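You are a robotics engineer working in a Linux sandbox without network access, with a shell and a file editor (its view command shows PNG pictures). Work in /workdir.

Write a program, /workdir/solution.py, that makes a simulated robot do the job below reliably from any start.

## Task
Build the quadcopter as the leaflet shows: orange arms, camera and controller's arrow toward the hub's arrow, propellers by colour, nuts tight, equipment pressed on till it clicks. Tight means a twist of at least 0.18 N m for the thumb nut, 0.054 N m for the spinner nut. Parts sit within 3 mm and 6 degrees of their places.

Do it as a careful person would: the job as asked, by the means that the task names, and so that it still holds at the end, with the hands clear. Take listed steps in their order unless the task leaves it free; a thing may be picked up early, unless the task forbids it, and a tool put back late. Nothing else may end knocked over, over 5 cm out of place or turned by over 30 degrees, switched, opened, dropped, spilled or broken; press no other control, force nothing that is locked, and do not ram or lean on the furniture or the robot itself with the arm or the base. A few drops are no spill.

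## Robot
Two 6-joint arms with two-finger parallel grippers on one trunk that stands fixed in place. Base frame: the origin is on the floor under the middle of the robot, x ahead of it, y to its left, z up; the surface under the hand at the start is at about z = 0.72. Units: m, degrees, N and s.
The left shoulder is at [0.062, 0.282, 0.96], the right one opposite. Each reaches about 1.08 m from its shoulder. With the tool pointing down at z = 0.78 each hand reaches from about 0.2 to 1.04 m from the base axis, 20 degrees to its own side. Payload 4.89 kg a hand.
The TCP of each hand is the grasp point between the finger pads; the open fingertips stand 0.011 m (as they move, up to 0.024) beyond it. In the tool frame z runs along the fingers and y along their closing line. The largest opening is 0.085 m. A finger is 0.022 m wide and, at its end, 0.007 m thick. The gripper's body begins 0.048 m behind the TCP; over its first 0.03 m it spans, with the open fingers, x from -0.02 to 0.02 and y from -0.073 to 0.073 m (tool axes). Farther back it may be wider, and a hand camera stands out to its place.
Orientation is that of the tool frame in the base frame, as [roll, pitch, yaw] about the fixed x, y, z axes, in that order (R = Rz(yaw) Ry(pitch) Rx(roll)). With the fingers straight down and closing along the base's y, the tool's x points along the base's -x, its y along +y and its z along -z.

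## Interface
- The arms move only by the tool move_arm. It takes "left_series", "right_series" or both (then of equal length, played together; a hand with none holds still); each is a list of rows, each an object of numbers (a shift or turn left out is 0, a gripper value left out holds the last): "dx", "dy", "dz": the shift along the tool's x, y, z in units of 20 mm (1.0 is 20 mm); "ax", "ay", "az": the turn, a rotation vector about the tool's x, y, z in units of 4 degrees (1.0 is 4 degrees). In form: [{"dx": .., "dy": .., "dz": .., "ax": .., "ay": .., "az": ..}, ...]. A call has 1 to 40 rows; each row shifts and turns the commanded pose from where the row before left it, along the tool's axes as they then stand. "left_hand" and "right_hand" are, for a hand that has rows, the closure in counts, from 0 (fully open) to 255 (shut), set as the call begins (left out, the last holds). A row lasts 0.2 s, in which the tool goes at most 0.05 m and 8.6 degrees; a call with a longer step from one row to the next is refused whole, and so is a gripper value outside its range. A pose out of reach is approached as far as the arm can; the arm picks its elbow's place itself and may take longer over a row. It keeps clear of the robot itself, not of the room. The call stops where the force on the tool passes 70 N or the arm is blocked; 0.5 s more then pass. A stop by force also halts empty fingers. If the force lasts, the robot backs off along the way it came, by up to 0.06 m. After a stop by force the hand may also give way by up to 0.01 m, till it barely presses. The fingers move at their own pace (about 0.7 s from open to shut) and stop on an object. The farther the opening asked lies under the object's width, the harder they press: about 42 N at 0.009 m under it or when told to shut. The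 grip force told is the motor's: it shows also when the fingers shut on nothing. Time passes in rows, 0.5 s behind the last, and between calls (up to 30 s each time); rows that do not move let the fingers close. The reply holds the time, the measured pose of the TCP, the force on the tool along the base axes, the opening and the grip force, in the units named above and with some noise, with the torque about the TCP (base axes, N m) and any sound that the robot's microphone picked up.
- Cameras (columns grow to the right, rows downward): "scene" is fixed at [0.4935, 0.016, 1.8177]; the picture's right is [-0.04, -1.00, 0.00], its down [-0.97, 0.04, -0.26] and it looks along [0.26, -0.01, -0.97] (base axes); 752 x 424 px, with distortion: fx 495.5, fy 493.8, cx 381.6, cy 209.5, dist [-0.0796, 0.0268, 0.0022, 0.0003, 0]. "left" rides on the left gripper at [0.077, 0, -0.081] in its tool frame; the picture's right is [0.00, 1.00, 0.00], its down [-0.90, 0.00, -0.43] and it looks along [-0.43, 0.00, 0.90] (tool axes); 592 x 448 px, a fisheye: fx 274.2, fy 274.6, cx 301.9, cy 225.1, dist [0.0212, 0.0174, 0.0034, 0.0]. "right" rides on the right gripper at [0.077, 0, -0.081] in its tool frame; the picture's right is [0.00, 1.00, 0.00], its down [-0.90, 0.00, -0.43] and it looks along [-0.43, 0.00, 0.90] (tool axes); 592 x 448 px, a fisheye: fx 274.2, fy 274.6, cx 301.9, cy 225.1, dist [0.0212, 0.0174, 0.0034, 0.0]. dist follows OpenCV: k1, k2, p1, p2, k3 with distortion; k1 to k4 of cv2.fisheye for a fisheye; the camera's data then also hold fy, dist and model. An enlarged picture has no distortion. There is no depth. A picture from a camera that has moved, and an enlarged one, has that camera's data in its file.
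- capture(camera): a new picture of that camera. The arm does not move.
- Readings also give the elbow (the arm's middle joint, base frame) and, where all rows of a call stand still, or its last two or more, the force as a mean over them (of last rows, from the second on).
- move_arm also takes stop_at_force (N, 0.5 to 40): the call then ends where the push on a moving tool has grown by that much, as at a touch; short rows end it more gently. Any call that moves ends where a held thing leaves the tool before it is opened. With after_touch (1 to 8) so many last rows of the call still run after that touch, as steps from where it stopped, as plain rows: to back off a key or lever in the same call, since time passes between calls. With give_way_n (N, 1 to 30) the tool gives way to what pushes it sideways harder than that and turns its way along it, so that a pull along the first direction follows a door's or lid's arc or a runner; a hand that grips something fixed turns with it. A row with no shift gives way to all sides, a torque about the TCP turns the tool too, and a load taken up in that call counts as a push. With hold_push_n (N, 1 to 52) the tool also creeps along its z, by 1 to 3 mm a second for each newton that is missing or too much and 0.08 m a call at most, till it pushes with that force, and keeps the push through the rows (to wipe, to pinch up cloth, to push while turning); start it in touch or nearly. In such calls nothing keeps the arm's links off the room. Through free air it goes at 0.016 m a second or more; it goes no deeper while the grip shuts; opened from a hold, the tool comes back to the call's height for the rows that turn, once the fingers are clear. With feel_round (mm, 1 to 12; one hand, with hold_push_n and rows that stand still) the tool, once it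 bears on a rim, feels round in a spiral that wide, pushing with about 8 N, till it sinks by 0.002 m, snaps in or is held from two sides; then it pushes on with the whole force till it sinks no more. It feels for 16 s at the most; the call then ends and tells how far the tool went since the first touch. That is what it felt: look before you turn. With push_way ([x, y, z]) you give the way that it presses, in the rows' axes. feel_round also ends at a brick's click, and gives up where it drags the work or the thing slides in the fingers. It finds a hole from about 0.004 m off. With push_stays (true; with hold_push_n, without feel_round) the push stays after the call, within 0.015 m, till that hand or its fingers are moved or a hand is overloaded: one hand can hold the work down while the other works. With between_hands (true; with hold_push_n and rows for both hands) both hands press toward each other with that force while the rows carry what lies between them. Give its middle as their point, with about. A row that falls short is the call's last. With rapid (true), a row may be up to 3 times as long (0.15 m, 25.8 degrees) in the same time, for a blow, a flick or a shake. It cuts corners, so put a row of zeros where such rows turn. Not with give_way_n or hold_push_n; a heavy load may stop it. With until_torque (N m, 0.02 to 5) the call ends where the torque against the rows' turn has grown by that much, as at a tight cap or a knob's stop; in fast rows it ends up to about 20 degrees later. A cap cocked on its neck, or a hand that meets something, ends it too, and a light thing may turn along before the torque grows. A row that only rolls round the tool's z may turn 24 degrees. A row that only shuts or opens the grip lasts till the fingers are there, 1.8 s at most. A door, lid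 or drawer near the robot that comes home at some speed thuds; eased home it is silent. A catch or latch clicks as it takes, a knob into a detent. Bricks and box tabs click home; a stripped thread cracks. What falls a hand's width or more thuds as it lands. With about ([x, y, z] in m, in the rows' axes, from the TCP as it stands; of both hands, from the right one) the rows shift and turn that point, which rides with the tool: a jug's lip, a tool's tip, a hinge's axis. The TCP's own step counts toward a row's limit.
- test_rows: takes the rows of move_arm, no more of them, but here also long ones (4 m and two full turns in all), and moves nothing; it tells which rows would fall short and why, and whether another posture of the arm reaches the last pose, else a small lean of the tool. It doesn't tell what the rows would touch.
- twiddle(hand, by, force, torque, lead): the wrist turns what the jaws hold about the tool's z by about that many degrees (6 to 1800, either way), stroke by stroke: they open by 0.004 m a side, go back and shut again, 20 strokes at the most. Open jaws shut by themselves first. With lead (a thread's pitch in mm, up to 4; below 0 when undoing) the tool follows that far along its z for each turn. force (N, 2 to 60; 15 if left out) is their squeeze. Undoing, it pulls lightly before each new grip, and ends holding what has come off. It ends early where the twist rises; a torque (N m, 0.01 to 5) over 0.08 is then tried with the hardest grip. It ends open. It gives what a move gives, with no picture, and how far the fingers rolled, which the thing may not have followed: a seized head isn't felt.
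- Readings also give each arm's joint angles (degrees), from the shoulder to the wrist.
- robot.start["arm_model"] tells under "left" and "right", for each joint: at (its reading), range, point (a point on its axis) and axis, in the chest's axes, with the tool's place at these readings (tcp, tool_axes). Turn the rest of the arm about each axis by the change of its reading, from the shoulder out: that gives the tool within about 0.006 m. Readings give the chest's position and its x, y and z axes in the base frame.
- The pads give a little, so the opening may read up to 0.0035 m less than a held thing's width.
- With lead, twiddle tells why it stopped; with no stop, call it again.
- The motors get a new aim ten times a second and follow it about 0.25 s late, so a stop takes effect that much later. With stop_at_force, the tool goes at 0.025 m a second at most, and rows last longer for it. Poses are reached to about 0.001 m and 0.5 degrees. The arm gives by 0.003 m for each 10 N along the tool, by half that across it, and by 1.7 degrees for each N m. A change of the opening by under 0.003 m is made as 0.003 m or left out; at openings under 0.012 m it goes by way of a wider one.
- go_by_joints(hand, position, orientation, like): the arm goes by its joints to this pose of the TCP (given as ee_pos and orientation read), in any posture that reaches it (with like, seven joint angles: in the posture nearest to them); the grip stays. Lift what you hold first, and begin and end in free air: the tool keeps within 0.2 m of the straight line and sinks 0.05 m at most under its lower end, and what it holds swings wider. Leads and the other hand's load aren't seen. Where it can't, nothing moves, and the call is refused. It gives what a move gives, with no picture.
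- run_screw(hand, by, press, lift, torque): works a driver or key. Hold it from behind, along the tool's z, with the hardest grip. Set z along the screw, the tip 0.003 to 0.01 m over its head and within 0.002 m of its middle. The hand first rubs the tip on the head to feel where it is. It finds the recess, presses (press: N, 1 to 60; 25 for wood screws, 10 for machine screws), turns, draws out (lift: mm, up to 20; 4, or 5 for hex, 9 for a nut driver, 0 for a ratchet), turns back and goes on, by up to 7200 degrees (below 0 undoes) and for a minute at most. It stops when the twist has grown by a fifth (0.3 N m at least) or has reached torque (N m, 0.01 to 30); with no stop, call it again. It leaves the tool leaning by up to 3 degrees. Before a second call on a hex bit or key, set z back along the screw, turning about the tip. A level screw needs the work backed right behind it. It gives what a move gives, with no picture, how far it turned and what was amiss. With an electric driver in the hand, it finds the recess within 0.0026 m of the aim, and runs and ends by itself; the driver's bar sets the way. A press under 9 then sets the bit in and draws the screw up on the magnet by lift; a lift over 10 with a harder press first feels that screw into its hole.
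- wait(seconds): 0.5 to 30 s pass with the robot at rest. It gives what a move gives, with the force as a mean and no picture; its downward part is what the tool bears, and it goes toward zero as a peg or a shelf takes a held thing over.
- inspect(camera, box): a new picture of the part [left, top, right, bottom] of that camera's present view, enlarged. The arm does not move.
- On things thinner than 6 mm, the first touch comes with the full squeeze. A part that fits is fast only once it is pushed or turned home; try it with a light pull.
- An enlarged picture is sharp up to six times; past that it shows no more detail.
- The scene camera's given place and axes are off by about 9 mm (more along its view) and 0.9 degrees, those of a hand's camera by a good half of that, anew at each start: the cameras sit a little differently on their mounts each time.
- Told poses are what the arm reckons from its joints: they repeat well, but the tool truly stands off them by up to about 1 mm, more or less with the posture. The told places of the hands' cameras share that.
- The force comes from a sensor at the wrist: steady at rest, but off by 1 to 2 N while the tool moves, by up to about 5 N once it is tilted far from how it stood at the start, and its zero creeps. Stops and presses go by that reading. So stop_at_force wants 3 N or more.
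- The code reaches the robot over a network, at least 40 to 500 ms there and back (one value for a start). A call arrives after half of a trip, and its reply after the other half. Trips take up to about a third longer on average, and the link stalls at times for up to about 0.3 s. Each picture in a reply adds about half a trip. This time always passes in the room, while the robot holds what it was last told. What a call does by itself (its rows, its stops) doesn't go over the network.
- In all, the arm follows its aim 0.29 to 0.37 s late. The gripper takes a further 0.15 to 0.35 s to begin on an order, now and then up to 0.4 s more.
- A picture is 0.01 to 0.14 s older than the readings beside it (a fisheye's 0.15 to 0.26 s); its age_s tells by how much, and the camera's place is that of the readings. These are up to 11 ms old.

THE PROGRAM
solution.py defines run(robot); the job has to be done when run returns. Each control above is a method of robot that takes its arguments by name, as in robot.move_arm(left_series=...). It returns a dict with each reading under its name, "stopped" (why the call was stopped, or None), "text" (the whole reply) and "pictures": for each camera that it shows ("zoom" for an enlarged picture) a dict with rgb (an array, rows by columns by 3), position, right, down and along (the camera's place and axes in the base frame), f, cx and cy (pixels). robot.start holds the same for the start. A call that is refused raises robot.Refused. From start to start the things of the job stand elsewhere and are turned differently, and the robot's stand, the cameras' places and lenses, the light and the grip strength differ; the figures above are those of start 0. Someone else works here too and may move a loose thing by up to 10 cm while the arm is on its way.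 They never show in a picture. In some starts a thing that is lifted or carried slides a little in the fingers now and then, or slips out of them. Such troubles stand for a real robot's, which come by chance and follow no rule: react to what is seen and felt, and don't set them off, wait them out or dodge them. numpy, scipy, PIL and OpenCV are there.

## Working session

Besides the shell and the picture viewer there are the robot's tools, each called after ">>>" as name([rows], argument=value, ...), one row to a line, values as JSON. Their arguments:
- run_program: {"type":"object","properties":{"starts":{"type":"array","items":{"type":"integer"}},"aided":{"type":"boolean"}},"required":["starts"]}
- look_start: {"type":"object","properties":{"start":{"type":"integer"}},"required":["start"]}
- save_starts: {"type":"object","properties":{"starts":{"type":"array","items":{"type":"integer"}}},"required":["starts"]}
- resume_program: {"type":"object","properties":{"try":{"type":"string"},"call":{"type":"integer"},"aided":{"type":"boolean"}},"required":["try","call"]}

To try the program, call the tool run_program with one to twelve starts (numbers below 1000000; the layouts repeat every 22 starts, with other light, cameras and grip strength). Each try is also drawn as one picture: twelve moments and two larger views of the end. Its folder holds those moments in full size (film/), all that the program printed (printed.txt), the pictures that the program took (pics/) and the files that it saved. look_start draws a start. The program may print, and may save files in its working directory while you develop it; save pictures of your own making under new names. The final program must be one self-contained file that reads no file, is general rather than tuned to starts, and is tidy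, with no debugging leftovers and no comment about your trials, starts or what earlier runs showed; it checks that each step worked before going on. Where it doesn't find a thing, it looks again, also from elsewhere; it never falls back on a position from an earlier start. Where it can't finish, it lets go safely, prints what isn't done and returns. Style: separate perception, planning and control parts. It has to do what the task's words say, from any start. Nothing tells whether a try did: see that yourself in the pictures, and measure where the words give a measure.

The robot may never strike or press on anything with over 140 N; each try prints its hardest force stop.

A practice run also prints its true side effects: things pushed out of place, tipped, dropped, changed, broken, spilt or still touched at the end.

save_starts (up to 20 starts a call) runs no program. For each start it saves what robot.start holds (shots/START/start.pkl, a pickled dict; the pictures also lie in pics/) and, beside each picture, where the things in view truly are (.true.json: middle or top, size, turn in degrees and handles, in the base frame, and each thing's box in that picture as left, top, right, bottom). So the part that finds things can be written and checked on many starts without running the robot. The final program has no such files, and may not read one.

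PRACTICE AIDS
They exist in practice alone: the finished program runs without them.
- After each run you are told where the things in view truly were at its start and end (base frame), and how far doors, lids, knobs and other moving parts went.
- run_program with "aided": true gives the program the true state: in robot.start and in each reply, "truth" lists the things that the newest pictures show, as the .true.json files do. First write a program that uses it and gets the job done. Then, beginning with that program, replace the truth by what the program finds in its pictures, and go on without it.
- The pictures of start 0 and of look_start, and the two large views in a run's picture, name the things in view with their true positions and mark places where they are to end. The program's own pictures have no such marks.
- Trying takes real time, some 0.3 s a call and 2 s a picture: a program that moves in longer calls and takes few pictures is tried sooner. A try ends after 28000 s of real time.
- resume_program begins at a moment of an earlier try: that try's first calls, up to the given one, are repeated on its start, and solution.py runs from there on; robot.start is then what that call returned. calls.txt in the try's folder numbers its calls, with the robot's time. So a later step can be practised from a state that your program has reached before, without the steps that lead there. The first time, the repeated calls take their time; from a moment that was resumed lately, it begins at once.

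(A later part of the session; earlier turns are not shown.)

```bash
cd /workdir; cat src/dd_bench.py src/e_linkage.py src/g_hand.py
```

```text
# ======================================================================================
# Perception: what is known of the bench
# ======================================================================================

SEEN, ALIKE, WELL_ALIKE = 0.17, 0.14, 0.3


@dataclasses.dataclass(eq=False)
class Thing:
    """One part.

    step is set once it is built in.  examined: its pose comes from close pictures, or it was felt to be fast.
    astray: it lies on or against other things.  gap: how far over its seat a nut stands; 0 once it is tight.
    """
    kind: Kind
    pose: np.ndarray
    step: Step = None
    examined: bool = False
    astray: bool = False
    gap: float = 0.0

    @property
    def body(self):
        return self.kind.shape, self.pose

    @property
    def middle(self):
        return carry(self.pose, self.kind.shape.middle)


def joined(things):
    """Some things as one shape, in the frame of the first."""
    if len(things) == 1:
        return things[0].kind.shape
    into_first = inverse(things[0].pose)
    return Shape([solid.moved(into_first @ thing.pose) for thing in things for solid in thing.kind.shape.solids])


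class Bench:
    """The table, the leaflet, the wooden rests and the parts.  built lists the parts of the build, the hub first."""

    def __init__(self):
        self.table = self.leaflet = self.leftovers = None
        self.built, self.loose, self.mistaken = [], [], []

    def part(self, step):
        return next((thing for thing in self.built if thing.step is step), None)

    def bodies(self, *without):
        return [(LEAFLET, self.leaflet)] + [thing.body for thing in self.built + self.loose if thing not in without]

    def build_in(self, thing, step):
        self.loose.remove(thing)
        self.built.append(thing)
        self.mistaken, thing.step = [], step

    def take_out(self, thing):
        self.built.remove(thing)
        self.loose.append(thing)
        thing.step, thing.gap = None, 0.0

    def take_stock(self, views):
        """Finds everything anew in pictures of the whole table.  Tells whether the leaflet and the build were found."""
        chart = Chart(views)
        leaflet = find_leaflet(chart)
        if leaflet is None:
            return False
        chart.cover(LEAFLET, leaflet)
        if self.built and not self.find_build(chart):
            return False
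        self.loose, self.table, self.leaflet = [], chart.table, leaflet
        kinds = [step.kind for step in STEPS if not self.part(step)]
        for kind in sorted(kinds, key=lambda kind: -len(kind.shape.from_above(np.eye(4), CELL)[0])):
            T = find(chart, kind, [place for other, place in self.mistaken if other is kind])
            if T is not None:
                chart.cover(kind.shape, T)
                self.loose.append(Thing(kind, T))
                continue
            self.mistaken = [(other, place) for other, place in self.mistaken if other is not kind]
            if self.built:
                self.find_stray(chart, kind)
        self.leftovers = chart.leftovers()
        for thing in self.loose:
            if thing.kind is DECK and thing.middle[2] > TABLE + 14 * MM:
                self.leftovers = np.maximum(self.leftovers, footprint(*thing.body) * 0.1 * MM)
        return True

    def find_stray(self, chart, kind):
        """Looks on and round the build for a part that is not on the open table."""
        middle = self.built[0].middle
        T, fit = locate(nearest_views(chart.views, middle, 4), kind, middle, 0.19, chart.covered)
        if fit > ALIKE:
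            chart.cover(kind.shape, T)
            self.loose.append(Thing(kind, T, astray=True))

    def study(self, views, thing):
        """Finds how a loose part lies from close pictures; a part that is not there is struck off."""
        kind, others = thing.kind, self.bodies(thing)
        T, likes = identify(views, kind, thing.pose, others)
        if likes.min() < WELL_ALIKE or thing.astray:
            free, fit = locate(views, kind, thing.middle, kind.shape.radius + 15 * MM, others)
            if fit > 1.5 * ALIKE:
                T, likes = max((T, likes), identify(views, kind, free, others), key=lambda found: found[1].mean())
                if fit > 1.3 * likes.mean():
                    return self.learn(thing, free, astray=True)
        if likes.min() > ALIKE or likes.mean() > WELL_ALIKE:
            return self.learn(thing, T, astray=False)
        self.loose.remove(thing)
        self.mistaken.append((kind, thing.middle))

    def learn(self, thing, T, astray):
        """Notes a part's exact pose.  The wood that the deck rests on is no higher than its underside."""
        thing.pose, thing.examined, thing.astray = T, True, astray
        if thing.kind is DECK and tilt_of(T) < 30:
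            near = grown(footprint(*thing.body), 22 * MM)
            under = T[2, 3] - TABLE - (cell_points(near)[:, :2] - T[:2, 3]) @ T[:2, 2] / T[2, 2]
            self.leftovers[near] = np.minimum(self.leftovers[near], np.maximum(under - 0.5 * MM, 0.1 * MM))

    def find_build(self, chart):
        """Looks for the build where it was, else all over the table.  Tells whether it was found."""
        shape, T = joined(self.built), self.built[0].pose
        slack = (3 * MM, 3 * MM, 0.4 * MM, 0.1, 0.1, 3)

        def follow(P):
            for reach in (12 * MM, 5 * MM):
                views = nearest_views(chart.views, P[:3, 3])
                P, fit = track(views, shape, P, slack, chart.covered, reach, reach / (2 * MM))
            return P, fit

        found, fit = follow(T)
        if fit < 2 * SEEN:
            places = sorted(guesses(chart, Kind('build', shape, 1, [], 0), ()), key=lambda guess: -guess[0])
            tries = [follow(P) for _, P in places if tilt_of(P) < 5]
            found, fit = max(tries + [(found, fit)], key=lambda found: found[1])
        if fit > 2 * SEEN:
            self.correct(self.built, found @ inverse(T))
            chart.cover(shape, found)
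        return fit > 2 * SEEN

    @staticmethod
    def correct(things, motion):
        for thing in things:
            thing.pose = motion @ thing.pose

    def sight_anchors(self, views, step, covers, reach):
        """Corrects the build's pose by the parts that show where a step's seat is.  Tells whether they are there.

        covers: bodies that may hide them.  The deck hides its carrier, so for it the arms stand in.
        """
        earlier = [thing for thing in self.built if thing.step is not step]
        anchors = earlier if step.kind is DECK else [self.part(step.carrier)]
        T, on_arm = anchors[0].pose, anchors[0].kind in (ORANGE_ARM, BLACK_ARM)
        others = covers + [thing.body for thing in earlier if thing not in anchors]
        slack = (2 * MM, 2 * MM, 0.4 * MM, 0.1, 0.1, 2)
        found, fit = track(views, joined(anchors), T, slack, others, reach, reach / (2 * MM))
        if fit > SEEN:
            riders = [thing for thing in self.built if not on_arm or step.carrier in (thing.step, thing.step.carrier)]
            self.correct(riders, found @ inverse(T))
        return fit > SEEN

    def sits(self, views, thing):
        """Tells whether pictures show a built-in part on its seat, and corrects its pose."""
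        kind, step, others = thing.kind, thing.step, self.bodies(thing)
        seats = self.part(step.carrier).pose @ shift(0, 0, thing.gap) @ step.seat @ np.array(kind.twins())
        seat = min(seats, key=lambda seat: angle_between(seat[:3, 0], thing.pose[:3, 0]))
        spins = step.carrier.kind in (ORANGE_ARM, BLACK_ARM)
        if spins:
            seat = hunt(views, kind.shape, seat, shifted(seat, 0, 1, yaws=range(-90, 90, 2)), others, MM)[0]
        T, fit = track(views, kind.shape, seat, (2 * MM, 2 * MM, 0.4 * MM, 0.4, 0.4, 4), others, 3 * MM, 6)
        if fit > SEEN and is_near(T, seat, 2.5 * MM, 5 if kind.fold and not spins else 180):
            thing.pose = T
            return True
        return False


# ======================================================================================
# Planning: arm postures
# ======================================================================================

DOWN = pose(np.diag([-1.0, 1.0, -1.0]))
SIDES = ('left', 'right')


def spin(vectors, axis, angles):
    """Turns vectors about a unit axis by angles in radians."""
    c, s = np.cos(angles)[..., None], np.sin(angles)[..., None]
    return vectors * c + np.cross(axis, vectors) * s + (vectors * axis).sum(-1, keepdims=True) * axis * (1 - c)


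def angle_round(axis, a, b):
    """The turn about a unit axis, in radians, that takes a toward b."""
    flat = (a * b).sum(-1) - (a * axis).sum(-1) * (b * axis).sum(-1)
    return np.arctan2((np.cross(a, b) * axis).sum(-1), flat)


class Linkage:
    """Closed-form joint angles of one arm, in the posture family that it starts in.

    keep_off holds points of the other arm as that waits.
    """

    def __init__(self, start, side):
        model, used = start['arm_model'][side], [0, 1, 3, 4, 5, 6]
        chest = pose(np.array(start['chest axes']).T, start['chest position'])
        self.zero, self.limits = np.array(model['at'])[used], np.array(model['range'])[used]
        self.points = carry(chest, np.array(model['point'])[used])
        self.axes = unit(np.array(model['axis'])[used] @ chest[:3, :3].T)
        self.tool = chest @ pose(np.array(model['tool_axes']).T, model['tcp'])
        self.wrist = self.points[4] + self.axes[4] * ((self.points[5] - self.points[4]) @ self.axes[4])
        self.keep_off = ()

    def solve(self, tools):
        """For tool poses: joint angles, the spare to the nearest limit in degrees, and points along the links."""
        moves = np.asarray(tools).reshape(-1, 4, 4) @ np.linalg.inv(self.tool)
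        R, base, up, n = moves[:, :3, :3], self.points[0], self.axes[0], self.axes[1]
        wrist = R @ self.wrist + moves[:, :3, 3] - base
        ahead = unit(np.cross(n, up) * (np.cross(n, up) @ (self.wrist - base)))
        reach = np.linalg.norm(np.cross(wrist, up), axis=1)
        aside = (self.wrist - base) @ n
        q1 = angle_round(up, n * aside + ahead * np.sqrt(np.maximum(reach ** 2 - aside ** 2, 1e-9))[:, None], wrist)
        wrist, roll = spin(wrist, up, -q1) + base, spin(R @ self.axes[5], up, -q1)
        yaw = unit(np.cross(n, roll)) * np.sign(np.cross(n, self.axes[5]) @ self.axes[4])
        pitch = angle_round(n, self.axes[4], yaw)
        q5 = angle_round(self.axes[4], self.axes[5], spin(roll, n, -pitch))
        mark = spin(spin(spin(R @ self.tool[:3, 0], up, -q1), n, -pitch), self.axes[4], -q5)
        q6 = angle_round(self.axes[5], self.tool[:3, 0], mark)

        def flat(v):
            return v - (v @ n)[..., None] * n

        upper, fore = flat(self.points[2] - self.points[1]), flat(self.points[3] - self.points[2])
        fourth = wrist - spin(self.wrist - self.points[3], n, pitch)
        span = flat(fourth - self.points[1])
        cosine = ((span ** 2).sum(1) - upper @ upper - fore @ fore) / (2 * length(upper) * length(fore))
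        bent = angle_round(n, upper, fore)
        q3 = np.sign(bent) * np.arccos(np.clip(cosine, -1, 1)) - bent
        q2 = angle_round(n, upper + spin(fore, n, q3), span)
        signs = np.sign(self.axes[2:4] @ n)
        q = self.zero + np.degrees(np.stack([q1, q2, q3 * signs[0], (pitch - q2 - q3) * signs[1], q5, q6], 1))
        middle = self.limits.mean(1)
        q = middle + wrap(q - middle)
        spare = np.minimum(q - self.limits[:, 0], self.limits[:, 1] - q) - [0, 0, 18, 0, 0, 0]
        spare[:, 4] = 70 - abs(abs(q[:, 4]) - 90)
        elbow = self.points[1] + spin(self.points[2] - self.points[1], n, q2)
        knee = wrist - spin(self.wrist - self.points[4], n, pitch)
        links = np.stack([elbow, (elbow + fourth) / 2, fourth, knee, wrist], 1)
        return q, spare.min(1), spin(links - base, up, q1[:, None]) + base


# ======================================================================================
# Control: one hand with its camera
# ======================================================================================

HIGH = TABLE + 0.16
BRISK, GENTLE = 45 * MM, 15 * MM


class Setback(Exception):
    """Something did not go as planned.  lost: what is known of the bench no longer holds."""

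    def __init__(self, what, lost=False):
        super().__init__(what)
        self.lost = lost


@dataclasses.dataclass
class Hold:
    """A held thing, its pose in the tool frame, and its width between the pads."""
    thing: Thing
    pose: np.ndarray
    width: float


class Hand:
    def __init__(self, robot, side):
        self.robot, self.side, self.linkage = robot, side, Linkage(robot.start, side)
        self.home = shift(0.45, 0.42 if side == 'left' else -0.42, 1.0) @ DOWN
        self.lens = View(robot.start['pictures'][side], np.eye(4), np.eye(4))
        self.mount, self.hold = CAMERA_MOUNT, None
        self.read(robot.start)

    def read(self, reply):
        def value(name):
            return np.array(reply[f'{self.side}_{name}'], float)

        self.pose = pose(Rotation.from_euler('xyz', value('orientation'), degrees=True).as_matrix(), value('ee_pos'))
        self.force, self.joints = value('ft_force'), np.delete(value('joint angles'), 2)
        self.opening, self.stopped, self.text = float(value('width')), reply['stopped'], reply['text']

    def told(self, name):
        """What the last reply's text says under a name."""
        return ' '.join(line.partition(':')[2] for line in self.text.splitlines() if line.startswith(name))

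    def play(self, rows, opening=None, **options):
        if opening is not None and not self.hold:
            options[f'{self.side}_hand'] = int(np.clip(round(255 * (1 - opening / WIDEST)), 0, 255))
        for k in range(0, len(rows), 40):
            self.read(self.robot.move_arm(**{f'{self.side}_series': rows[k:k + 40]}, **options))
            if self.hold and self.opening < 0.45 * self.hold.width:
                name, self.hold = self.hold.thing.kind.name, None
                raise Setback(f'the {name} slipped out of the fingers', lost=True)
            if self.stopped:
                break

    def rows(self, goals, step):
        """Rows that lead in straight legs from the present pose through the goals."""
        rows, at = [], self.pose
        for goal in goals:
            gap = inverse(at) @ goal
            count = int(np.ceil(max(length(gap[:3, 3]) / step, length(rotation_vector(gap)) / 8, 1e-6)))
            poses = [between(at, goal, k / count) for k in range(count + 1)]
            for A, B in zip(poses, poses[1:]):
                values = np.r_[(inverse(A) @ B)[:3, 3] / 0.02, rotation_vector(inverse(A) @ B) / 4]
                rows.append(dict(zip(('dx', 'dy', 'dz', 'ax', 'ay', 'az'), map(float, values))))
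            at = goal
        return rows + [{}] * 2

    def is_at(self, goal):
        return is_near(self.pose, goal, 4 * MM, 3)

    def move(self, *goals, step=BRISK, opening=None):
        self.play(self.rows(goals, step), opening)
        if not self.stopped and not self.is_at(goals[-1]) and is_near(self.pose, goals[-1], 15 * MM, 5):
            self.play(self.rows(goals[-1:], 5 * MM))
        if self.stopped or not self.is_at(goals[-1]):
            raise Setback(f'the {self.side} hand did not get where it should', lost=bool(self.stopped))

    def follow(self, path, opening=None):
        """Runs along a path of close poses: in long rows where it is straight, in short ones at its ends.

        A round part is carried gently: if it slipped out at speed, it would roll off the table.
        """
        kept, step = [self.pose], GENTLE if self.hold and not self.hold.thing.kind.fold else BRISK
        for k, (T, following) in enumerate(zip(path, path[1:])):
            gap = inverse(kept[-1]) @ following
            bend = angle_between(T[:3, 3] - kept[-1][:3, 3], following[:3, 3] - T[:3, 3])
            too_long = length(gap[:3, 3]) > BRISK or length(rotation_vector(gap)) > 8
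            if not 1 < k < len(path) - 4 or bend > 10 or too_long:
                kept.append(T)
        self.move(*kept[1:], path[-1], step=step, opening=opening)

    def feel(self, goal, step=2 * MM, force=5):
        """Moves toward a pose until it touches something.  Gives how far short of it the hand stopped."""
        self.play(self.rows([goal], step), stop_at_force=force)
        return length(self.pose[:3, 3] - goal[:3, 3])

    def lower(self, goal):
        """Goes down onto a pose and a little beyond, until it touches.  Gives the height over the pose."""
        self.feel(shift(0, 0, -4 * MM) @ goal)
        return self.pose[2, 3] - goal[2, 3]

    def press(self, limit):
        """Pushes along the fingers till a click is heard or a force is reached, then eases off.  Tells of the click."""
        start, rest, pushed, clicked = self.pose, self.force, 0.0, False
        while not clicked and (rest - self.force) @ start[:3, 2] < limit and pushed < (limit / 2 + 3) * MM:
            self.play([dict(dz=MM / 0.02), {}, {}])
            pushed += MM
            clicked = any(sound in self.told('heard') for sound in ('snap', 'click'))
        self.play([dict(dz=((inverse(start) @ self.pose)[2, 3] - pushed) / 0.02), {}])
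        return clicked

    def twiddle(self, turns, thread):
        """Turns what is between the jaws by some turns, or until it is tight.  Gives how many it has made."""
        self.read(self.robot.twiddle(hand=self.side, by=360 * turns, force=15, torque=thread.torque,
                                     lead=float(np.sign(turns) * thread.pitch / MM)))
        return abs(float(self.told('fingers rolled') or 0)) / 360

    def set_fingers(self, opening):
        self.play([{}] * 4, opening)

    def release(self):
        width, self.hold = self.hold.width, None
        self.set_fingers(width + RELEASE_OPENING)

    def back_off(self):
        self.move(backed(self.pose, 20 * MM), backed(self.pose, LOOK_BACK), step=GENTLE)

    def retreat(self):
        """Goes up and clear of the bench, without relying on what is known of it."""
        if self.pose[2, 3] < HIGH - 5 * MM:
            self.set_fingers(self.opening + RELEASE_OPENING)
            out = self.pose if self.hold else backed(self.pose, 25 * MM)
            self.play(self.rows([out, shift(0, 0, HIGH - out[2, 3]) @ out], GENTLE))

    @property
    def body(self):
        return finger_shape(round(self.opening / MM)), self.pose

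    def view(self, reply):
        return View(next(iter(reply['pictures'].values())), self.pose, self.mount, [self.body])

    def look_round(self):
        return self.view(self.robot.capture(camera=self.side))

    def look_at(self, centres, radius):
        """An enlarged picture that holds balls of a radius round some points."""
        centres = carry(inverse(self.pose @ self.mount), np.reshape(centres, (-1, 3)))
        pixels = self.lens.project(np.vstack([centres + radius * way for way in (X, -X, Y, -Y)]))
        middle = np.clip((pixels.min(0) + pixels.max(0)) / 2, 60, self.lens.size - 60)
        half = np.clip(np.ptp(pixels, axis=0).max() / 2, 30, 190)
        box = np.r_[np.maximum(middle - half, 0), np.minimum(middle + half, self.lens.size)]
        return self.view(self.robot.inspect(camera=self.side, box=[int(edge) for edge in box]))
```

```bash
cd /workdir; cat src/f_plan.py
```

```text
# ======================================================================================
# Planning: free space and paths
# ======================================================================================

def thinned(points, spacing):
    return points[np.unique(np.floor(points / spacing), axis=0, return_index=True)[1]]


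def underside(shape, spacing):
    """Points on a shape's edges and on its faces that look along z."""
    over = turn(X, 180)
    return thinned(np.vstack([shape.wire, carry(over, shape.from_above(over, spacing)[0])]), spacing)


@functools.cache
def hand_points(*openings):
    """Points of the fingertips and of the rest of the hand, in the tool frame, for openings in millimetres."""
    fingers = [finger_shape(opening).solids for opening in openings]
    tips = [underside(Shape(solids[k:k + 2]), 4 * MM) for solids in fingers for k in (1, 4)]
    bulk = underside(Shape(fingers[0][::3] + wrist_solids()), 10 * MM)
    return np.vstack([points[(points[:, 2] > points[:, 2].max() - 9 * MM) | (np.arange(len(points)) % 3 == 0)]
                      for points in tips]), bulk


@functools.cache
def load_points(kind):
    return thinned(np.vstack([kind.shape.wire, kind.shape.from_above(np.eye(4), 4 * MM)[0]]), 6 * MM)


class Terrain:
    """The height of all that stands on the table, widened by three margins."""

    def __init__(self, bodies, leftovers):
        self.height = np.array(leftovers, np.float32)
        for shape, T in bodies:
            points = shape.from_above(T, CELL)[0]
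            np.maximum.at(self.height, cell_of(points), points[:, 2] - TABLE)
        self.near, self.wide = (cv2.dilate(self.height, disc(margin)) for margin in (2 * MM, 10 * MM))
        self.far = cv2.dilate(self.height, np.ones((51, 51), np.uint8))

    @staticmethod
    def gaps(height, poses, points):
        placed = points @ poses[:, :3, :3].transpose(0, 2, 1) + poses[:, None, :3, 3]
        return (placed[..., 2] - TABLE - height[cell_of(placed)]).min(1)

    def postures(self, linkage, tools):
        """Joint angles, and the spare to the joints' limits: below zero also where a link would hit something."""
        joints, spare, links = linkage.solve(tools)
        camera = tools[:, :3, :3] @ CAMERA_MOUNT[:3, 3] + tools[:, :3, 3]
        free = (links[..., 2] - TABLE - self.far[cell_of(links)]).min(1) > 70 * MM
        free &= np.linalg.norm(links[:, 2:4] - camera[:, None], axis=2).min(1) > 95 * MM
        for point in linkage.keep_off:
            free &= np.linalg.norm(np.concatenate([links, camera[:, None]], 1) - point, axis=2).min(1) > 0.19
        return joints, np.where(free, spare, -1.0)

    def room(self, tools, *openings):
        """How much lower each tool pose could be before fingers or hand come too near to something."""
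        tips, bulk = hand_points(*(round(opening / MM) for opening in openings))
        return np.minimum(self.gaps(self.near, tools, tips) - 1.1 * MM, self.gaps(self.wide, tools, bulk) - 3 * MM)


def leg(A, B, spin_by):
    """Poses from A to B: the tool's lean changes evenly, while it spins about the vertical by an angle."""
    count = 1 + int(max(length(B[:3, 3] - A[:3, 3]) / 0.015, abs(spin_by) / 7, angle_between(A[:3, 2], B[:3, 2]) / 5))
    shares = np.linspace(0, 1, count + 1)[1:, None]
    leans = [rotation_vector(swing(-Z, T[:3, 2])) for T in (A, B)]
    turns = (Rotation.from_rotvec(leans[0] + shares * (leans[1] - leans[0]), degrees=True)
             * Rotation.from_rotvec((spin_of(A) + shares * spin_by) * Z, degrees=True))
    poses = np.tile(np.eye(4), (count, 1, 1))
    poses[:, :3, :3], poses[:, :3, 3] = turns.as_matrix() @ DOWN[:3, :3], A[:3, 3] + shares * (B[:3, 3] - A[:3, 3])
    return poses


def spin_of(T):
    """A tool's turn about the vertical, once its lean is taken away."""
    return bearing((swing(T[:3, 2], -Z) @ T @ inverse(DOWN))[:3, 0])


def plan_path(linkage, terrain, A, B, opening, load=np.zeros((0, 3))):
    """Tool poses from A to B that keep hand, load and arm clear and within reach; None if none is found."""
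    points = np.vstack([*hand_points(round(opening / MM)), load])
    joints = linkage.solve([A, B])[0]
    spin_by = wrap(spin_of(B) - spin_of(A))
    spin_by += 360 * np.round(((joints[1] - joints[0])[::5] @ np.sign(linkage.axes[::5, 2]) - spin_by) / 360)
    ends = terrain.gaps(terrain.wide, np.array([A, B]), points)
    least_spare = min(terrain.postures(linkage, np.array([A, B]))[1].min(), 2) - 2
    detours = sorted(itertools.product((0, 0.02, 0.045, 0.07, 0.1, 0.15, 0.22), (0, 0.04, 0.1, 0.2), (0, 1)), key=sum)
    for rise, pull, straighten in detours:
        stops = [A]
        for T in (A, B):
            above = shift(0, 0, max(min(A[2, 3], B[2, 3]) + rise - T[2, 3], rise / 4)) @ T
            inward = shift(pull * unit(np.r_[linkage.points[0, :2] - T[:2, 3], 0])) @ above
            inward = about(inward[:3, 3], swing(T[:3, 2], -Z)) @ inward if straighten else inward
            stops += [between(T, above, 0.3 if pull else 1), inward][::1 if T is A else -1]
        stops.append(B)
        path = np.concatenate([leg(P, Q, spin_by * (k == 2)) for k, (P, Q) in enumerate(zip(stops, stops[1:]))])
        along, spare = terrain.postures(linkage, path)
        from_ends = np.linalg.norm(path[:, None, :3, 3] - [A[:3, 3], B[:3, 3]], axis=2)
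        needed = np.minimum((ends + 0.4 * from_ends).min(1), 22 * MM) - MM
        if (spare.min() >= least_spare and abs(np.diff(along, axis=0)).max() < 40
                and (terrain.gaps(terrain.wide, path, points) >= needed).all()):
            return path
    return None


def strain(joints, spare):
    """A cost for postures near the arm's limits."""
    return 0.15 * np.maximum(14 - spare, 0) + (joints[:, 5] / 170) ** 2


def viewpoints(linkage, terrain, point, distance):
    """Tool poses from which the hand's camera can look at a point with the fingers open, and their costs."""
    toward = bearing(point - linkage.points[0])
    leans = [(0, 0)] + [(tilt, toward + side) for tilt in (16, 32, 46) for side in (0, -45, 45, -100, 100)]
    tools = np.array([shift(point) @ turn(Z, way) @ turn(Y, -tilt) @ turn(Z, spin_by - way) @ DOWN
                      @ shift(-carry(CAMERA_MOUNT, far * Z)) for far in (distance, distance + 0.06)
                      for tilt, way in leans for spin_by in range(0, 360, 30)])
    joints, spare = terrain.postures(linkage, tools)
    sights = point - (tools @ CAMERA_MOUNT)[:, :3, 3]
    slant = np.degrees(np.arccos(-unit(sights)[:, 2]))
    cost = strain(joints, spare) + (slant / 32) ** 2 + 15 * np.linalg.norm(sights, axis=1)
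    good = (spare > 3) & (slant < 60) & (terrain.room(tools, WIDEST) > 20 * MM)
    lines = point - sights[:, None] * np.linspace(0.12, 1, 30)[:, None]
    good &= (lines[..., 2] > TABLE + terrain.near[cell_of(lines)]).all(1)
    return tools[good], joints[good], cost[good]


def varied_views(linkage, terrain, point, distance, joints_now, count, turning):
    """Some viewpoints that are easy to reach one after the other and look from different sides, and their cost.

    turning: how much it matters that the hand is turned differently, too.
    """
    tools, joints, costs = viewpoints(linkage, terrain, point, distance)
    sights, chosen, total, alike = unit(point - (tools @ CAMERA_MOUNT)[:, :3, 3]), [], 0.0, np.zeros(len(tools))
    for _ in range(min(count, len(tools))):
        now = costs + alike + abs(joints - joints_now).max(1) / 150
        k = now.argmin()
        apart = (np.linalg.norm(sights - sights[k], axis=1) / 0.6
                 + turning * np.linalg.norm(tools[:, :3, 0] - tools[k, :3, 0], axis=1))
        alike = np.maximum(alike, 6 * np.maximum(1 + turning - apart, 0))
        chosen, total, joints_now = chosen + [tools[k]], total + now[k], joints[k]
    return chosen, total if len(chosen) == count else np.inf


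# ======================================================================================
# Planning: grips, and moving a part from one place to another
# ======================================================================================

LOOK_BACK, LIFT, SPARE_OPENING, RELEASE_OPENING = 70 * MM, 30 * MM, 16 * MM, 9 * MM
OVER = pose(np.diag([1.0, -1.0, -1.0]))


@dataclasses.dataclass
class Transfer:
    """grip: the tool in the part's frame.  skew, aside: how the open jaws are turned and shifted from that."""
    side: str
    grip: np.ndarray
    width: float
    opening: float
    skew: float
    aside: float
    goal: np.ndarray

    def tool_for(self, T):
        tool = T @ self.grip
        return about(carry(tool, tip_reach(self.width) * Z), turn(Z, self.skew)) @ tool @ shift(0, self.aside, 0)


def grips_for(thing, seating):
    """Tool poses in a part's frame that suit the way it lies, with their widths and costs."""
    kind, T, slant, found = thing.kind, thing.pose, 0.72 if thing.astray else 0.27, []
    for pinch in kind.pinches:
        if abs((T @ pinch.frame)[2, 1]) > slant or (seating and not pinch.seat_depths):
            continue
        line = np.linspace(-pinch.half, pinch.half, 41)
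        offsets, depths = (grid.ravel() for grid in (
            np.meshgrid([0.0], pinch.seat_depths) if seating else
            np.meshgrid(np.unique(np.linspace(-pinch.aside, pinch.aside, 5)),
                        np.arange(-12 * MM, pinch.half + 5 * MM, min(MM, pinch.half / 5)))))
        for pitch in np.arange(-kind.lean, kind.lean + 1, 10) if seating else range(0, 360, 15):
            frame = pinch.frame @ turn(Y, pitch) @ OVER
            if (T @ frame)[2, 2] > -0.4:
                continue
            along, across = -np.cos(np.radians(pitch)) * line, -np.sin(np.radians(pitch)) * line
            on_pads = (along <= depths[:, None]) & (abs(across - offsets[:, None]) <= PAD_WIDTH / 2)
            covered = 2 * pinch.half * on_pads.mean(1)
            grips = np.tile(frame, (len(depths), 1, 1))
            grips[:, :3, 3] = carry(frame, np.c_[offsets, 0 * depths, depths - tip_reach(pinch.width)])
            cost = 4 * np.maximum(1 - covered / min(2 * pinch.half, 11 * MM), 0) + abs(offsets) / (8 * MM) + pinch.rank
            if seating:
                cost += 0.6 * np.arange(len(depths)) + abs(pitch) / 8
            else:
                cost += abs(depths - 0.6 * pinch.half) / (12 * MM)
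            good = covered >= min(3.2 * MM, 1.2 * pinch.half)
            found.append((grips[good], np.full(good.sum(), pinch.width), cost[good]))
    return [np.concatenate(column) for column in zip(*found)] if found else None


def table_room(tools, widths):
    """How much lower each tool pose could be before the pads' corners come too near to the table."""
    lowest = (tools[:, 2, 3] + tools[:, 2, 2] * tip_reach(widths) - abs(tools[:, 2, 0]) * PAD_WIDTH / 2
              - abs(tools[:, 2, 1]) * (widths / 2 + 15 * MM))
    return lowest - TABLE - 1.1 * MM


def straddles(shape, grip, width, opening):
    """Whether the hand can close on a part without meeting it anywhere but between the pads."""
    x, y, z = np.abs(carry(inverse(grip), shape.wire) - [0, 0, tip_reach(width)]).T
    behind = carry(inverse(grip), shape.wire)[:, 2] < tip_reach(width) + 0.3 * MM
    fingers = (x < np.where(z < 34 * MM, 12 * MM, 21 * MM)) & (y > width / 2 + MM)
    fingers &= y < opening / 2 + np.interp(z / MM, [4, 6, 34, 44], [9, 15, 16, 34]) * MM
    return not (behind & (fingers | ((z > 62 * MM) & (x < 24 * MM)) | (z > 98 * MM))).any()


def span(shape, grip, width):
    """The middle and the width of what the fingers have to pass on their way to a grip."""
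    x, y, z = carry(inverse(grip), shape.wire).T
    y = np.r_[y[(abs(x) < 12 * MM) & (z < tip_reach(width))], -width / 2, width / 2]
    return (y.min() + y.max()) / 2, np.ptp(y)


def lean_cost(tools):
    return (np.degrees(np.arccos(np.clip(-tools[:, 2, 2], -1, 1))) / 35) ** 2


def backed(tools, by):
    return tools @ shift(0, 0, -by)


def picks(thing, linkage, terrain, grips, skew):
    """Which of the grips a hand can take a thing with where it lies, the tool's poses for them, and the costs."""
    poses, widths, costs = grips
    tools, tips = thing.pose @ poses, tip_reach(widths)[:, None]
    points = tools[:, :3, 3] + tools[:, :3, 2] * tips
    tools = turn(Z, skew) @ tools
    tools[:, :3, 3] = points - tools[:, :3, 2] * tips
    good = np.nonzero(table_room(tools, widths) > 0)[0]
    for stage in (tools, shift(0, 0, LIFT) @ tools, backed(tools, LOOK_BACK)):
        good = good[terrain.postures(linkage, stage[good])[1] > 0]
    costs = costs[good] + lean_cost(tools[good]) + strain(*terrain.postures(linkage, tools[good]))
    order = np.argsort(costs)
    return good[order], tools[good[order]], costs[order]


def best_goal(kind, linkage, terrain, grip, width, goals, goal_costs):
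    """The goal at which a part in a grip is easiest to let go, and the cost; None if there is none.

    Where the pads would touch the table, a long part may be let go just above it.
    """
    tools = goals @ grip
    raised = np.maximum(0.2 * MM - table_room(tools, width), 0)
    tools[:, 2, 3] += raised
    good = np.nonzero((raised < kind.shape.radius / 16) & (tools[:, 2, 2] < -0.4))[0]
    for stage in (tools, shift(0, 0, kind.hover + LIFT) @ tools, backed(tools, LOOK_BACK)):
        good = good[terrain.postures(linkage, stage[good])[1] > 1]
    costs = (goal_costs + raised / MM + lean_cost(tools))[good] + strain(*terrain.postures(linkage, tools[good]))
    for k in np.argsort(costs)[:40]:
        if terrain.room(tools[good[k]][None], width + RELEASE_OPENING)[0] >= 0:
            return tools[good[k]] @ inverse(grip), costs[k]
    return None


def transfers(thing, goals, goal_costs, linkages, terrain, seating, askew):
    """Ways to take a thing and set it at one of the goal poses, the easiest first.

    The terrain holds all but the thing itself.  seating: the goals are seats on the build, not on the table.
    askew: the part may be taken with the jaws not square to it.
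    """
    shape, grips = thing.kind.shape, grips_for(thing, seating)

    def costed(side, skew, spare_opening):
        for k, tool, cost in zip(*picks(thing, linkages[side], terrain, grips, skew)):
            grip, width = grips[0][k], grips[1][k]
            aside, wide = span(shape, inverse(thing.pose) @ tool, width) if skew else (0, width)
            tool, opening = tool @ shift(0, aside, 0), min(wide + spare_opening, WIDEST)
            if (opening < wide + 6 * MM or not straddles(shape, grip, width, opening)
                    or terrain.room(np.array([tool, backed(tool, 30 * MM)]), opening, width).min() < 0):
                continue
            found = best_goal(thing.kind, linkages[side], terrain, grip, width, goals, goal_costs)
            if found:
                tight = terrain.gaps(terrain.wide, tool[None], hand_points(round(opening / MM))[0])[0] < 0
                yield cost + found[1] + tight, Transfer(side, grip, width, opening, skew, aside, found[0])

    ways = [(0, SPARE_OPENING), (0, 8 * MM)] + [(skew, 10 * MM) for skew in (15, -15, 28, -28, 38, -38) if askew]
    for way in ways if grips else ():
        options = [option for side in linkages for option in itertools.islice(costed(side, *way), 25)]
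        yield from (transfer for _, transfer in sorted(options, key=lambda option: option[0]))


def free_spots(occupied, table, radius, near, count=10):
    """Places with free table round them, and their costs: best are those near a point and far from the edges."""
    to_edge = distance_to(~table)
    clear = np.minimum(distance_to(occupied) - radius, to_edge - radius + 15 * MM)
    clear[np.arange(CELLS[0]) % 5 > 0] = clear[:, np.arange(CELLS[1]) % 5 > 0] = 0
    free = clear > 22 * MM
    spots = cell_points(free, TABLE)
    costs = (4 * np.linalg.norm(spots - near, axis=1) + 40 * np.maximum(70 * MM - clear[free], 0)
             + 25 * np.maximum(np.linalg.norm(spots[:, :2], axis=1) - 0.74, 0) + 8 * np.maximum(0.3 - to_edge[free], 0))
    chosen = []
    while len(chosen) < count and np.isfinite(costs).any():
        chosen.append((spots[costs.argmin()], costs.min()))
        costs = np.where(np.linalg.norm(spots - chosen[-1][0], axis=1) < 60 * MM, np.inf, costs)
    return chosen


@functools.cache
def whole_shape():
    return Shape([solid.moved(step.on_hub) for step in STEPS for solid in step.kind.shape.solids])


def rank_sites(fixed, loose, table, linkages):
    """Where to build, best first: clear of what is fixed, with little to clear away, and all seats in reach."""
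    outline = thinned(whole_shape().from_above(np.eye(4), CELL)[0] * [1, 1, 0], 12 * MM)[:, :2]
    feet = np.array([carry(step.on_hub, 97 * MM * X)[:2] for step in STEPS if step.number == 2])
    middles, yaws = np.mgrid[0.46:0.82:0.01, -0.24:0.25:0.02, :1].reshape(3, -1).T + TABLE * Z, np.arange(0, 360, 15)

    def least(distances, points):
        return np.stack([distances[cell_of(middles[:, None, :2] + points @ turn(Z, yaw)[:2, :2].T)].min(1)
                         for yaw in yaws], 1)

    costs = 4 * np.hypot(middles[:, 0] - 0.6, middles[:, 1])[:, None] + 1.5 * np.cos(np.radians(yaws)) ** 2
    costs += 100 * (least(distance_to(fixed), outline) < 25 * MM)
    edge = least(distance_to(~table), feet)
    costs += 100 * (edge < 20 * MM) + 20 * np.maximum(60 * MM - edge, 0)
    for thing in loose:
        gap = least(distance_to(footprint(*thing.body)), outline)
        costs += (gap < 30 * MM) * (3 if thing.kind.propped else 1.2) + 10 * np.clip(60 * MM - gap, 0, 30 * MM)
    tools = [np.array([step.on_hub @ twin @ step.kind.pinches[0].frame @ OVER @ shift(0, 0, -20 * MM)
                       for twin in step.kind.twins()[::5 if not step.kind.fold else 1]]) for step in STEPS]
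    sites = []
    for i, j in zip(*np.unravel_index(np.argsort(costs, axis=None)[:150], costs.shape)):
        site = shift(middles[i]) @ turn(Z, yaws[j])
        spares = np.array([[linkages[side].solve(site @ options)[1].max() for side in SIDES] for options in tools])
        sites.append((costs[i, j] + 0.1 * np.clip(12 - spares, 0, 12).sum() + 50 * (spares.max(1) < 3).sum(), site))
    return [site for _, site in sorted(sites, key=lambda found: found[0])]


def is_roofed(thing, bodies):
    """Whether some bodies reach over a part, so that it cannot be lifted."""
    points, roof = thing.kind.shape.from_above(thing.pose, CELL)[0], Terrain(bodies, np.zeros(CELLS)).height
    return (points[:, 2] - TABLE + 2 * MM < cv2.erode(roof, disc(2 * MM))[cell_of(points)]).sum() > 2


def slides(built, stray, terrain, table):
    """Shifts along the table that take the build clear of a stray part, best first.  The terrain holds neither."""
    points = thinned(carry(built[0].pose, joined(built).wire), 6 * MM)
    heights, own = points[:, 2] - TABLE + MM, Terrain([stray.body], np.zeros(CELLS)).height
    to_stray, to_edge, found = distance_to(footprint(*stray.body)), distance_to(~table), []
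    for way, far in itertools.product(ROUND, (0.05, 0.08, 0.11, 0.14)):
        by = carry(turn(Z, way), far * X)
        cells = cell_of(points + np.linspace(0.1, 1, 20)[:, None, None] * by)
        if (heights > terrain.near[cells]).all() and to_edge[cells][-1, heights < 5 * MM].min() > 20 * MM:
            brushes = 3 * (heights < own[cells]).any(1).mean() + 2 * (heights < terrain.wide[cells]).any()
            remote = 4 * length(built[0].pose[:2, 3] + by[:2] - [0.6, 0]) + 4 * far
            found.append((brushes + remote + 80 * max(50 * MM - to_stray[cells][-1].min(), 0), by))
    return [by for _, by in sorted(found, key=lambda option: option[0])]


def resting_goals(thing, rests, spots, facing):
    """New poses for a part on free spots, and their costs.

    Upright, its front should have the bearing given as facing; else its top should point to a side, where the
    hand can lean to stand it up.  A pose much like the present one is no gain.
    """
    goals, costs, fold = [], [], thing.kind.fold
    for rest in rests:
        upright = tilt_of(rest) < 15
        twins = [np.eye(4)] if upright else thing.kind.twins()[::1 if fold else 2]
        places = itertools.product(spots, ROUND) if upright else itertools.product(spots[:4], ROUND[::2])
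        for ((spot, cost), yaw), twin in itertools.product(places, twins):
            goal = shift(spot) @ turn(Z, yaw) @ rest @ twin
            if not upright:
                cost += abs(abs(bearing(goal[:3, 2])) - 65) / 40
            elif fold and facing is not None:
                cost += abs(wrap(yaw - facing, 360 / fold)) / 60
            alike = angle_between(goal[:3, 2], thing.pose[:3, 2]) < 35 and (
                not (upright and fold) or abs(wrap(yaw - bearing(thing.pose[:3, 0]), 360 / fold)) < 35)
            goals.append(goal)
            costs.append(cost + alike * (20 if length(spot[:2] - thing.middle[:2]) < 80 * MM else 3 * (not upright)))
    return np.array(goals), np.array(costs)


def first_workable(thing, options, linkages, terrain, homes):
    """The first of some transfers for which there are paths to the part and on to the goal; None if there is none."""
    for transfer in itertools.islice(options, 40):
        linkage, tool = linkages[transfer.side], transfer.tool_for(thing.pose)
        above_goal = shift(0, 0, thing.kind.hover + LIFT) @ transfer.goal @ transfer.grip
        load = carry(inverse(transfer.grip), load_points(thing.kind))
        ways = ((homes[transfer.side], backed(tool, LOOK_BACK), transfer.opening),
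                (shift(0, 0, LIFT) @ tool, above_goal, transfer.width, load))
        if all(plan_path(linkage, terrain, *way) is not None for way in ways):
            return transfer
    return None


# ======================================================================================
# Planning: a second hand holds the deck while the thumb nut is turned
# ======================================================================================

DECK_WIDTH, SWEEP = 48 * MM, range(-90, 91, 30)


def arm_balls(linkage, tools, opening):
    """Balls that cover a hand and its arm at some tool poses: rows of a centre and a radius."""
    points = thinned(np.vstack(hand_points(round(opening / MM))), 18 * MM)
    hand = np.vstack([carry(tool, points) for tool in tools])
    links = linkage.solve(tools)[2]
    links = np.linspace(links[:, :-1], links[:, 1:], 4).reshape(-1, 3)
    return np.c_[np.vstack([hand, links]), np.repeat([6 * MM, 62 * MM], [len(hand), len(links)])]


def gap_between(balls, others):
    return (cdist(balls[:, :3], others[:, :3]) - balls[:, 3:] - others[:, 3]).min()


def plan_steadying(deck, on_nut, worker, helper, home, terrain):
    """The helper's grip in the deck's frame, and the worker's pose on the nut that leaves room for it; or None.

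    worker and helper are the arms' linkages.  The terrain holds all but the deck and the nut.
    """
    from_tips = OVER @ shift(0, 0, -tip_reach(DECK_WIDTH))
    grips = [turn(Z, end) @ shift(76 * MM, 0, -MM) @ turn(Y, lean) @ turn(Z, roll) @ from_tips
             for end in (0, 180) for lean, roll in ((30, 0), (38, 0), (45, 0), (50, 180), (58, 180))]
    opening, now, options = DECK_WIDTH + SPARE_OPENING, worker.solve(on_nut)[0][0, 5], []
    for grip in grips:
        tools = np.array([backed(deck @ grip, by) for by in (0, LOOK_BACK)])
        joints, spare = terrain.postures(helper, tools)
        path = plan_path(helper, terrain, home, tools[1], opening) if spare.min() > 3 else None
        if path is None or terrain.room(tools, opening, DECK_WIDTH).min() < 0:
            continue
        there, on_way = arm_balls(helper, tools, opening), arm_balls(helper, path[::3], WIDEST)
        for roll in range(-180, 181, 30):
            sweep = np.array([on_nut @ turn(Z, roll + extra) for extra in SWEEP])
            turned, free = terrain.postures(worker, sweep)
            if free.min() > 2 and abs(abs(turned[:, 5].mean() - now) - abs(roll)) < 5:
                gap = min(gap_between(there, arm_balls(worker, sweep, 35 * MM)),
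                          gap_between(on_way, arm_balls(worker, sweep[3:4], 35 * MM)) - 10 * MM)
                cost = strain(joints, spare).max() + strain(turned, free).max() + abs(roll) / 200
                if gap > 8 * MM:
                    options.append((cost - min(gap, 35 * MM) / (5 * MM), grip, sweep[3]))
    return min(options, key=lambda option: option[0])[1:] if options else None
```

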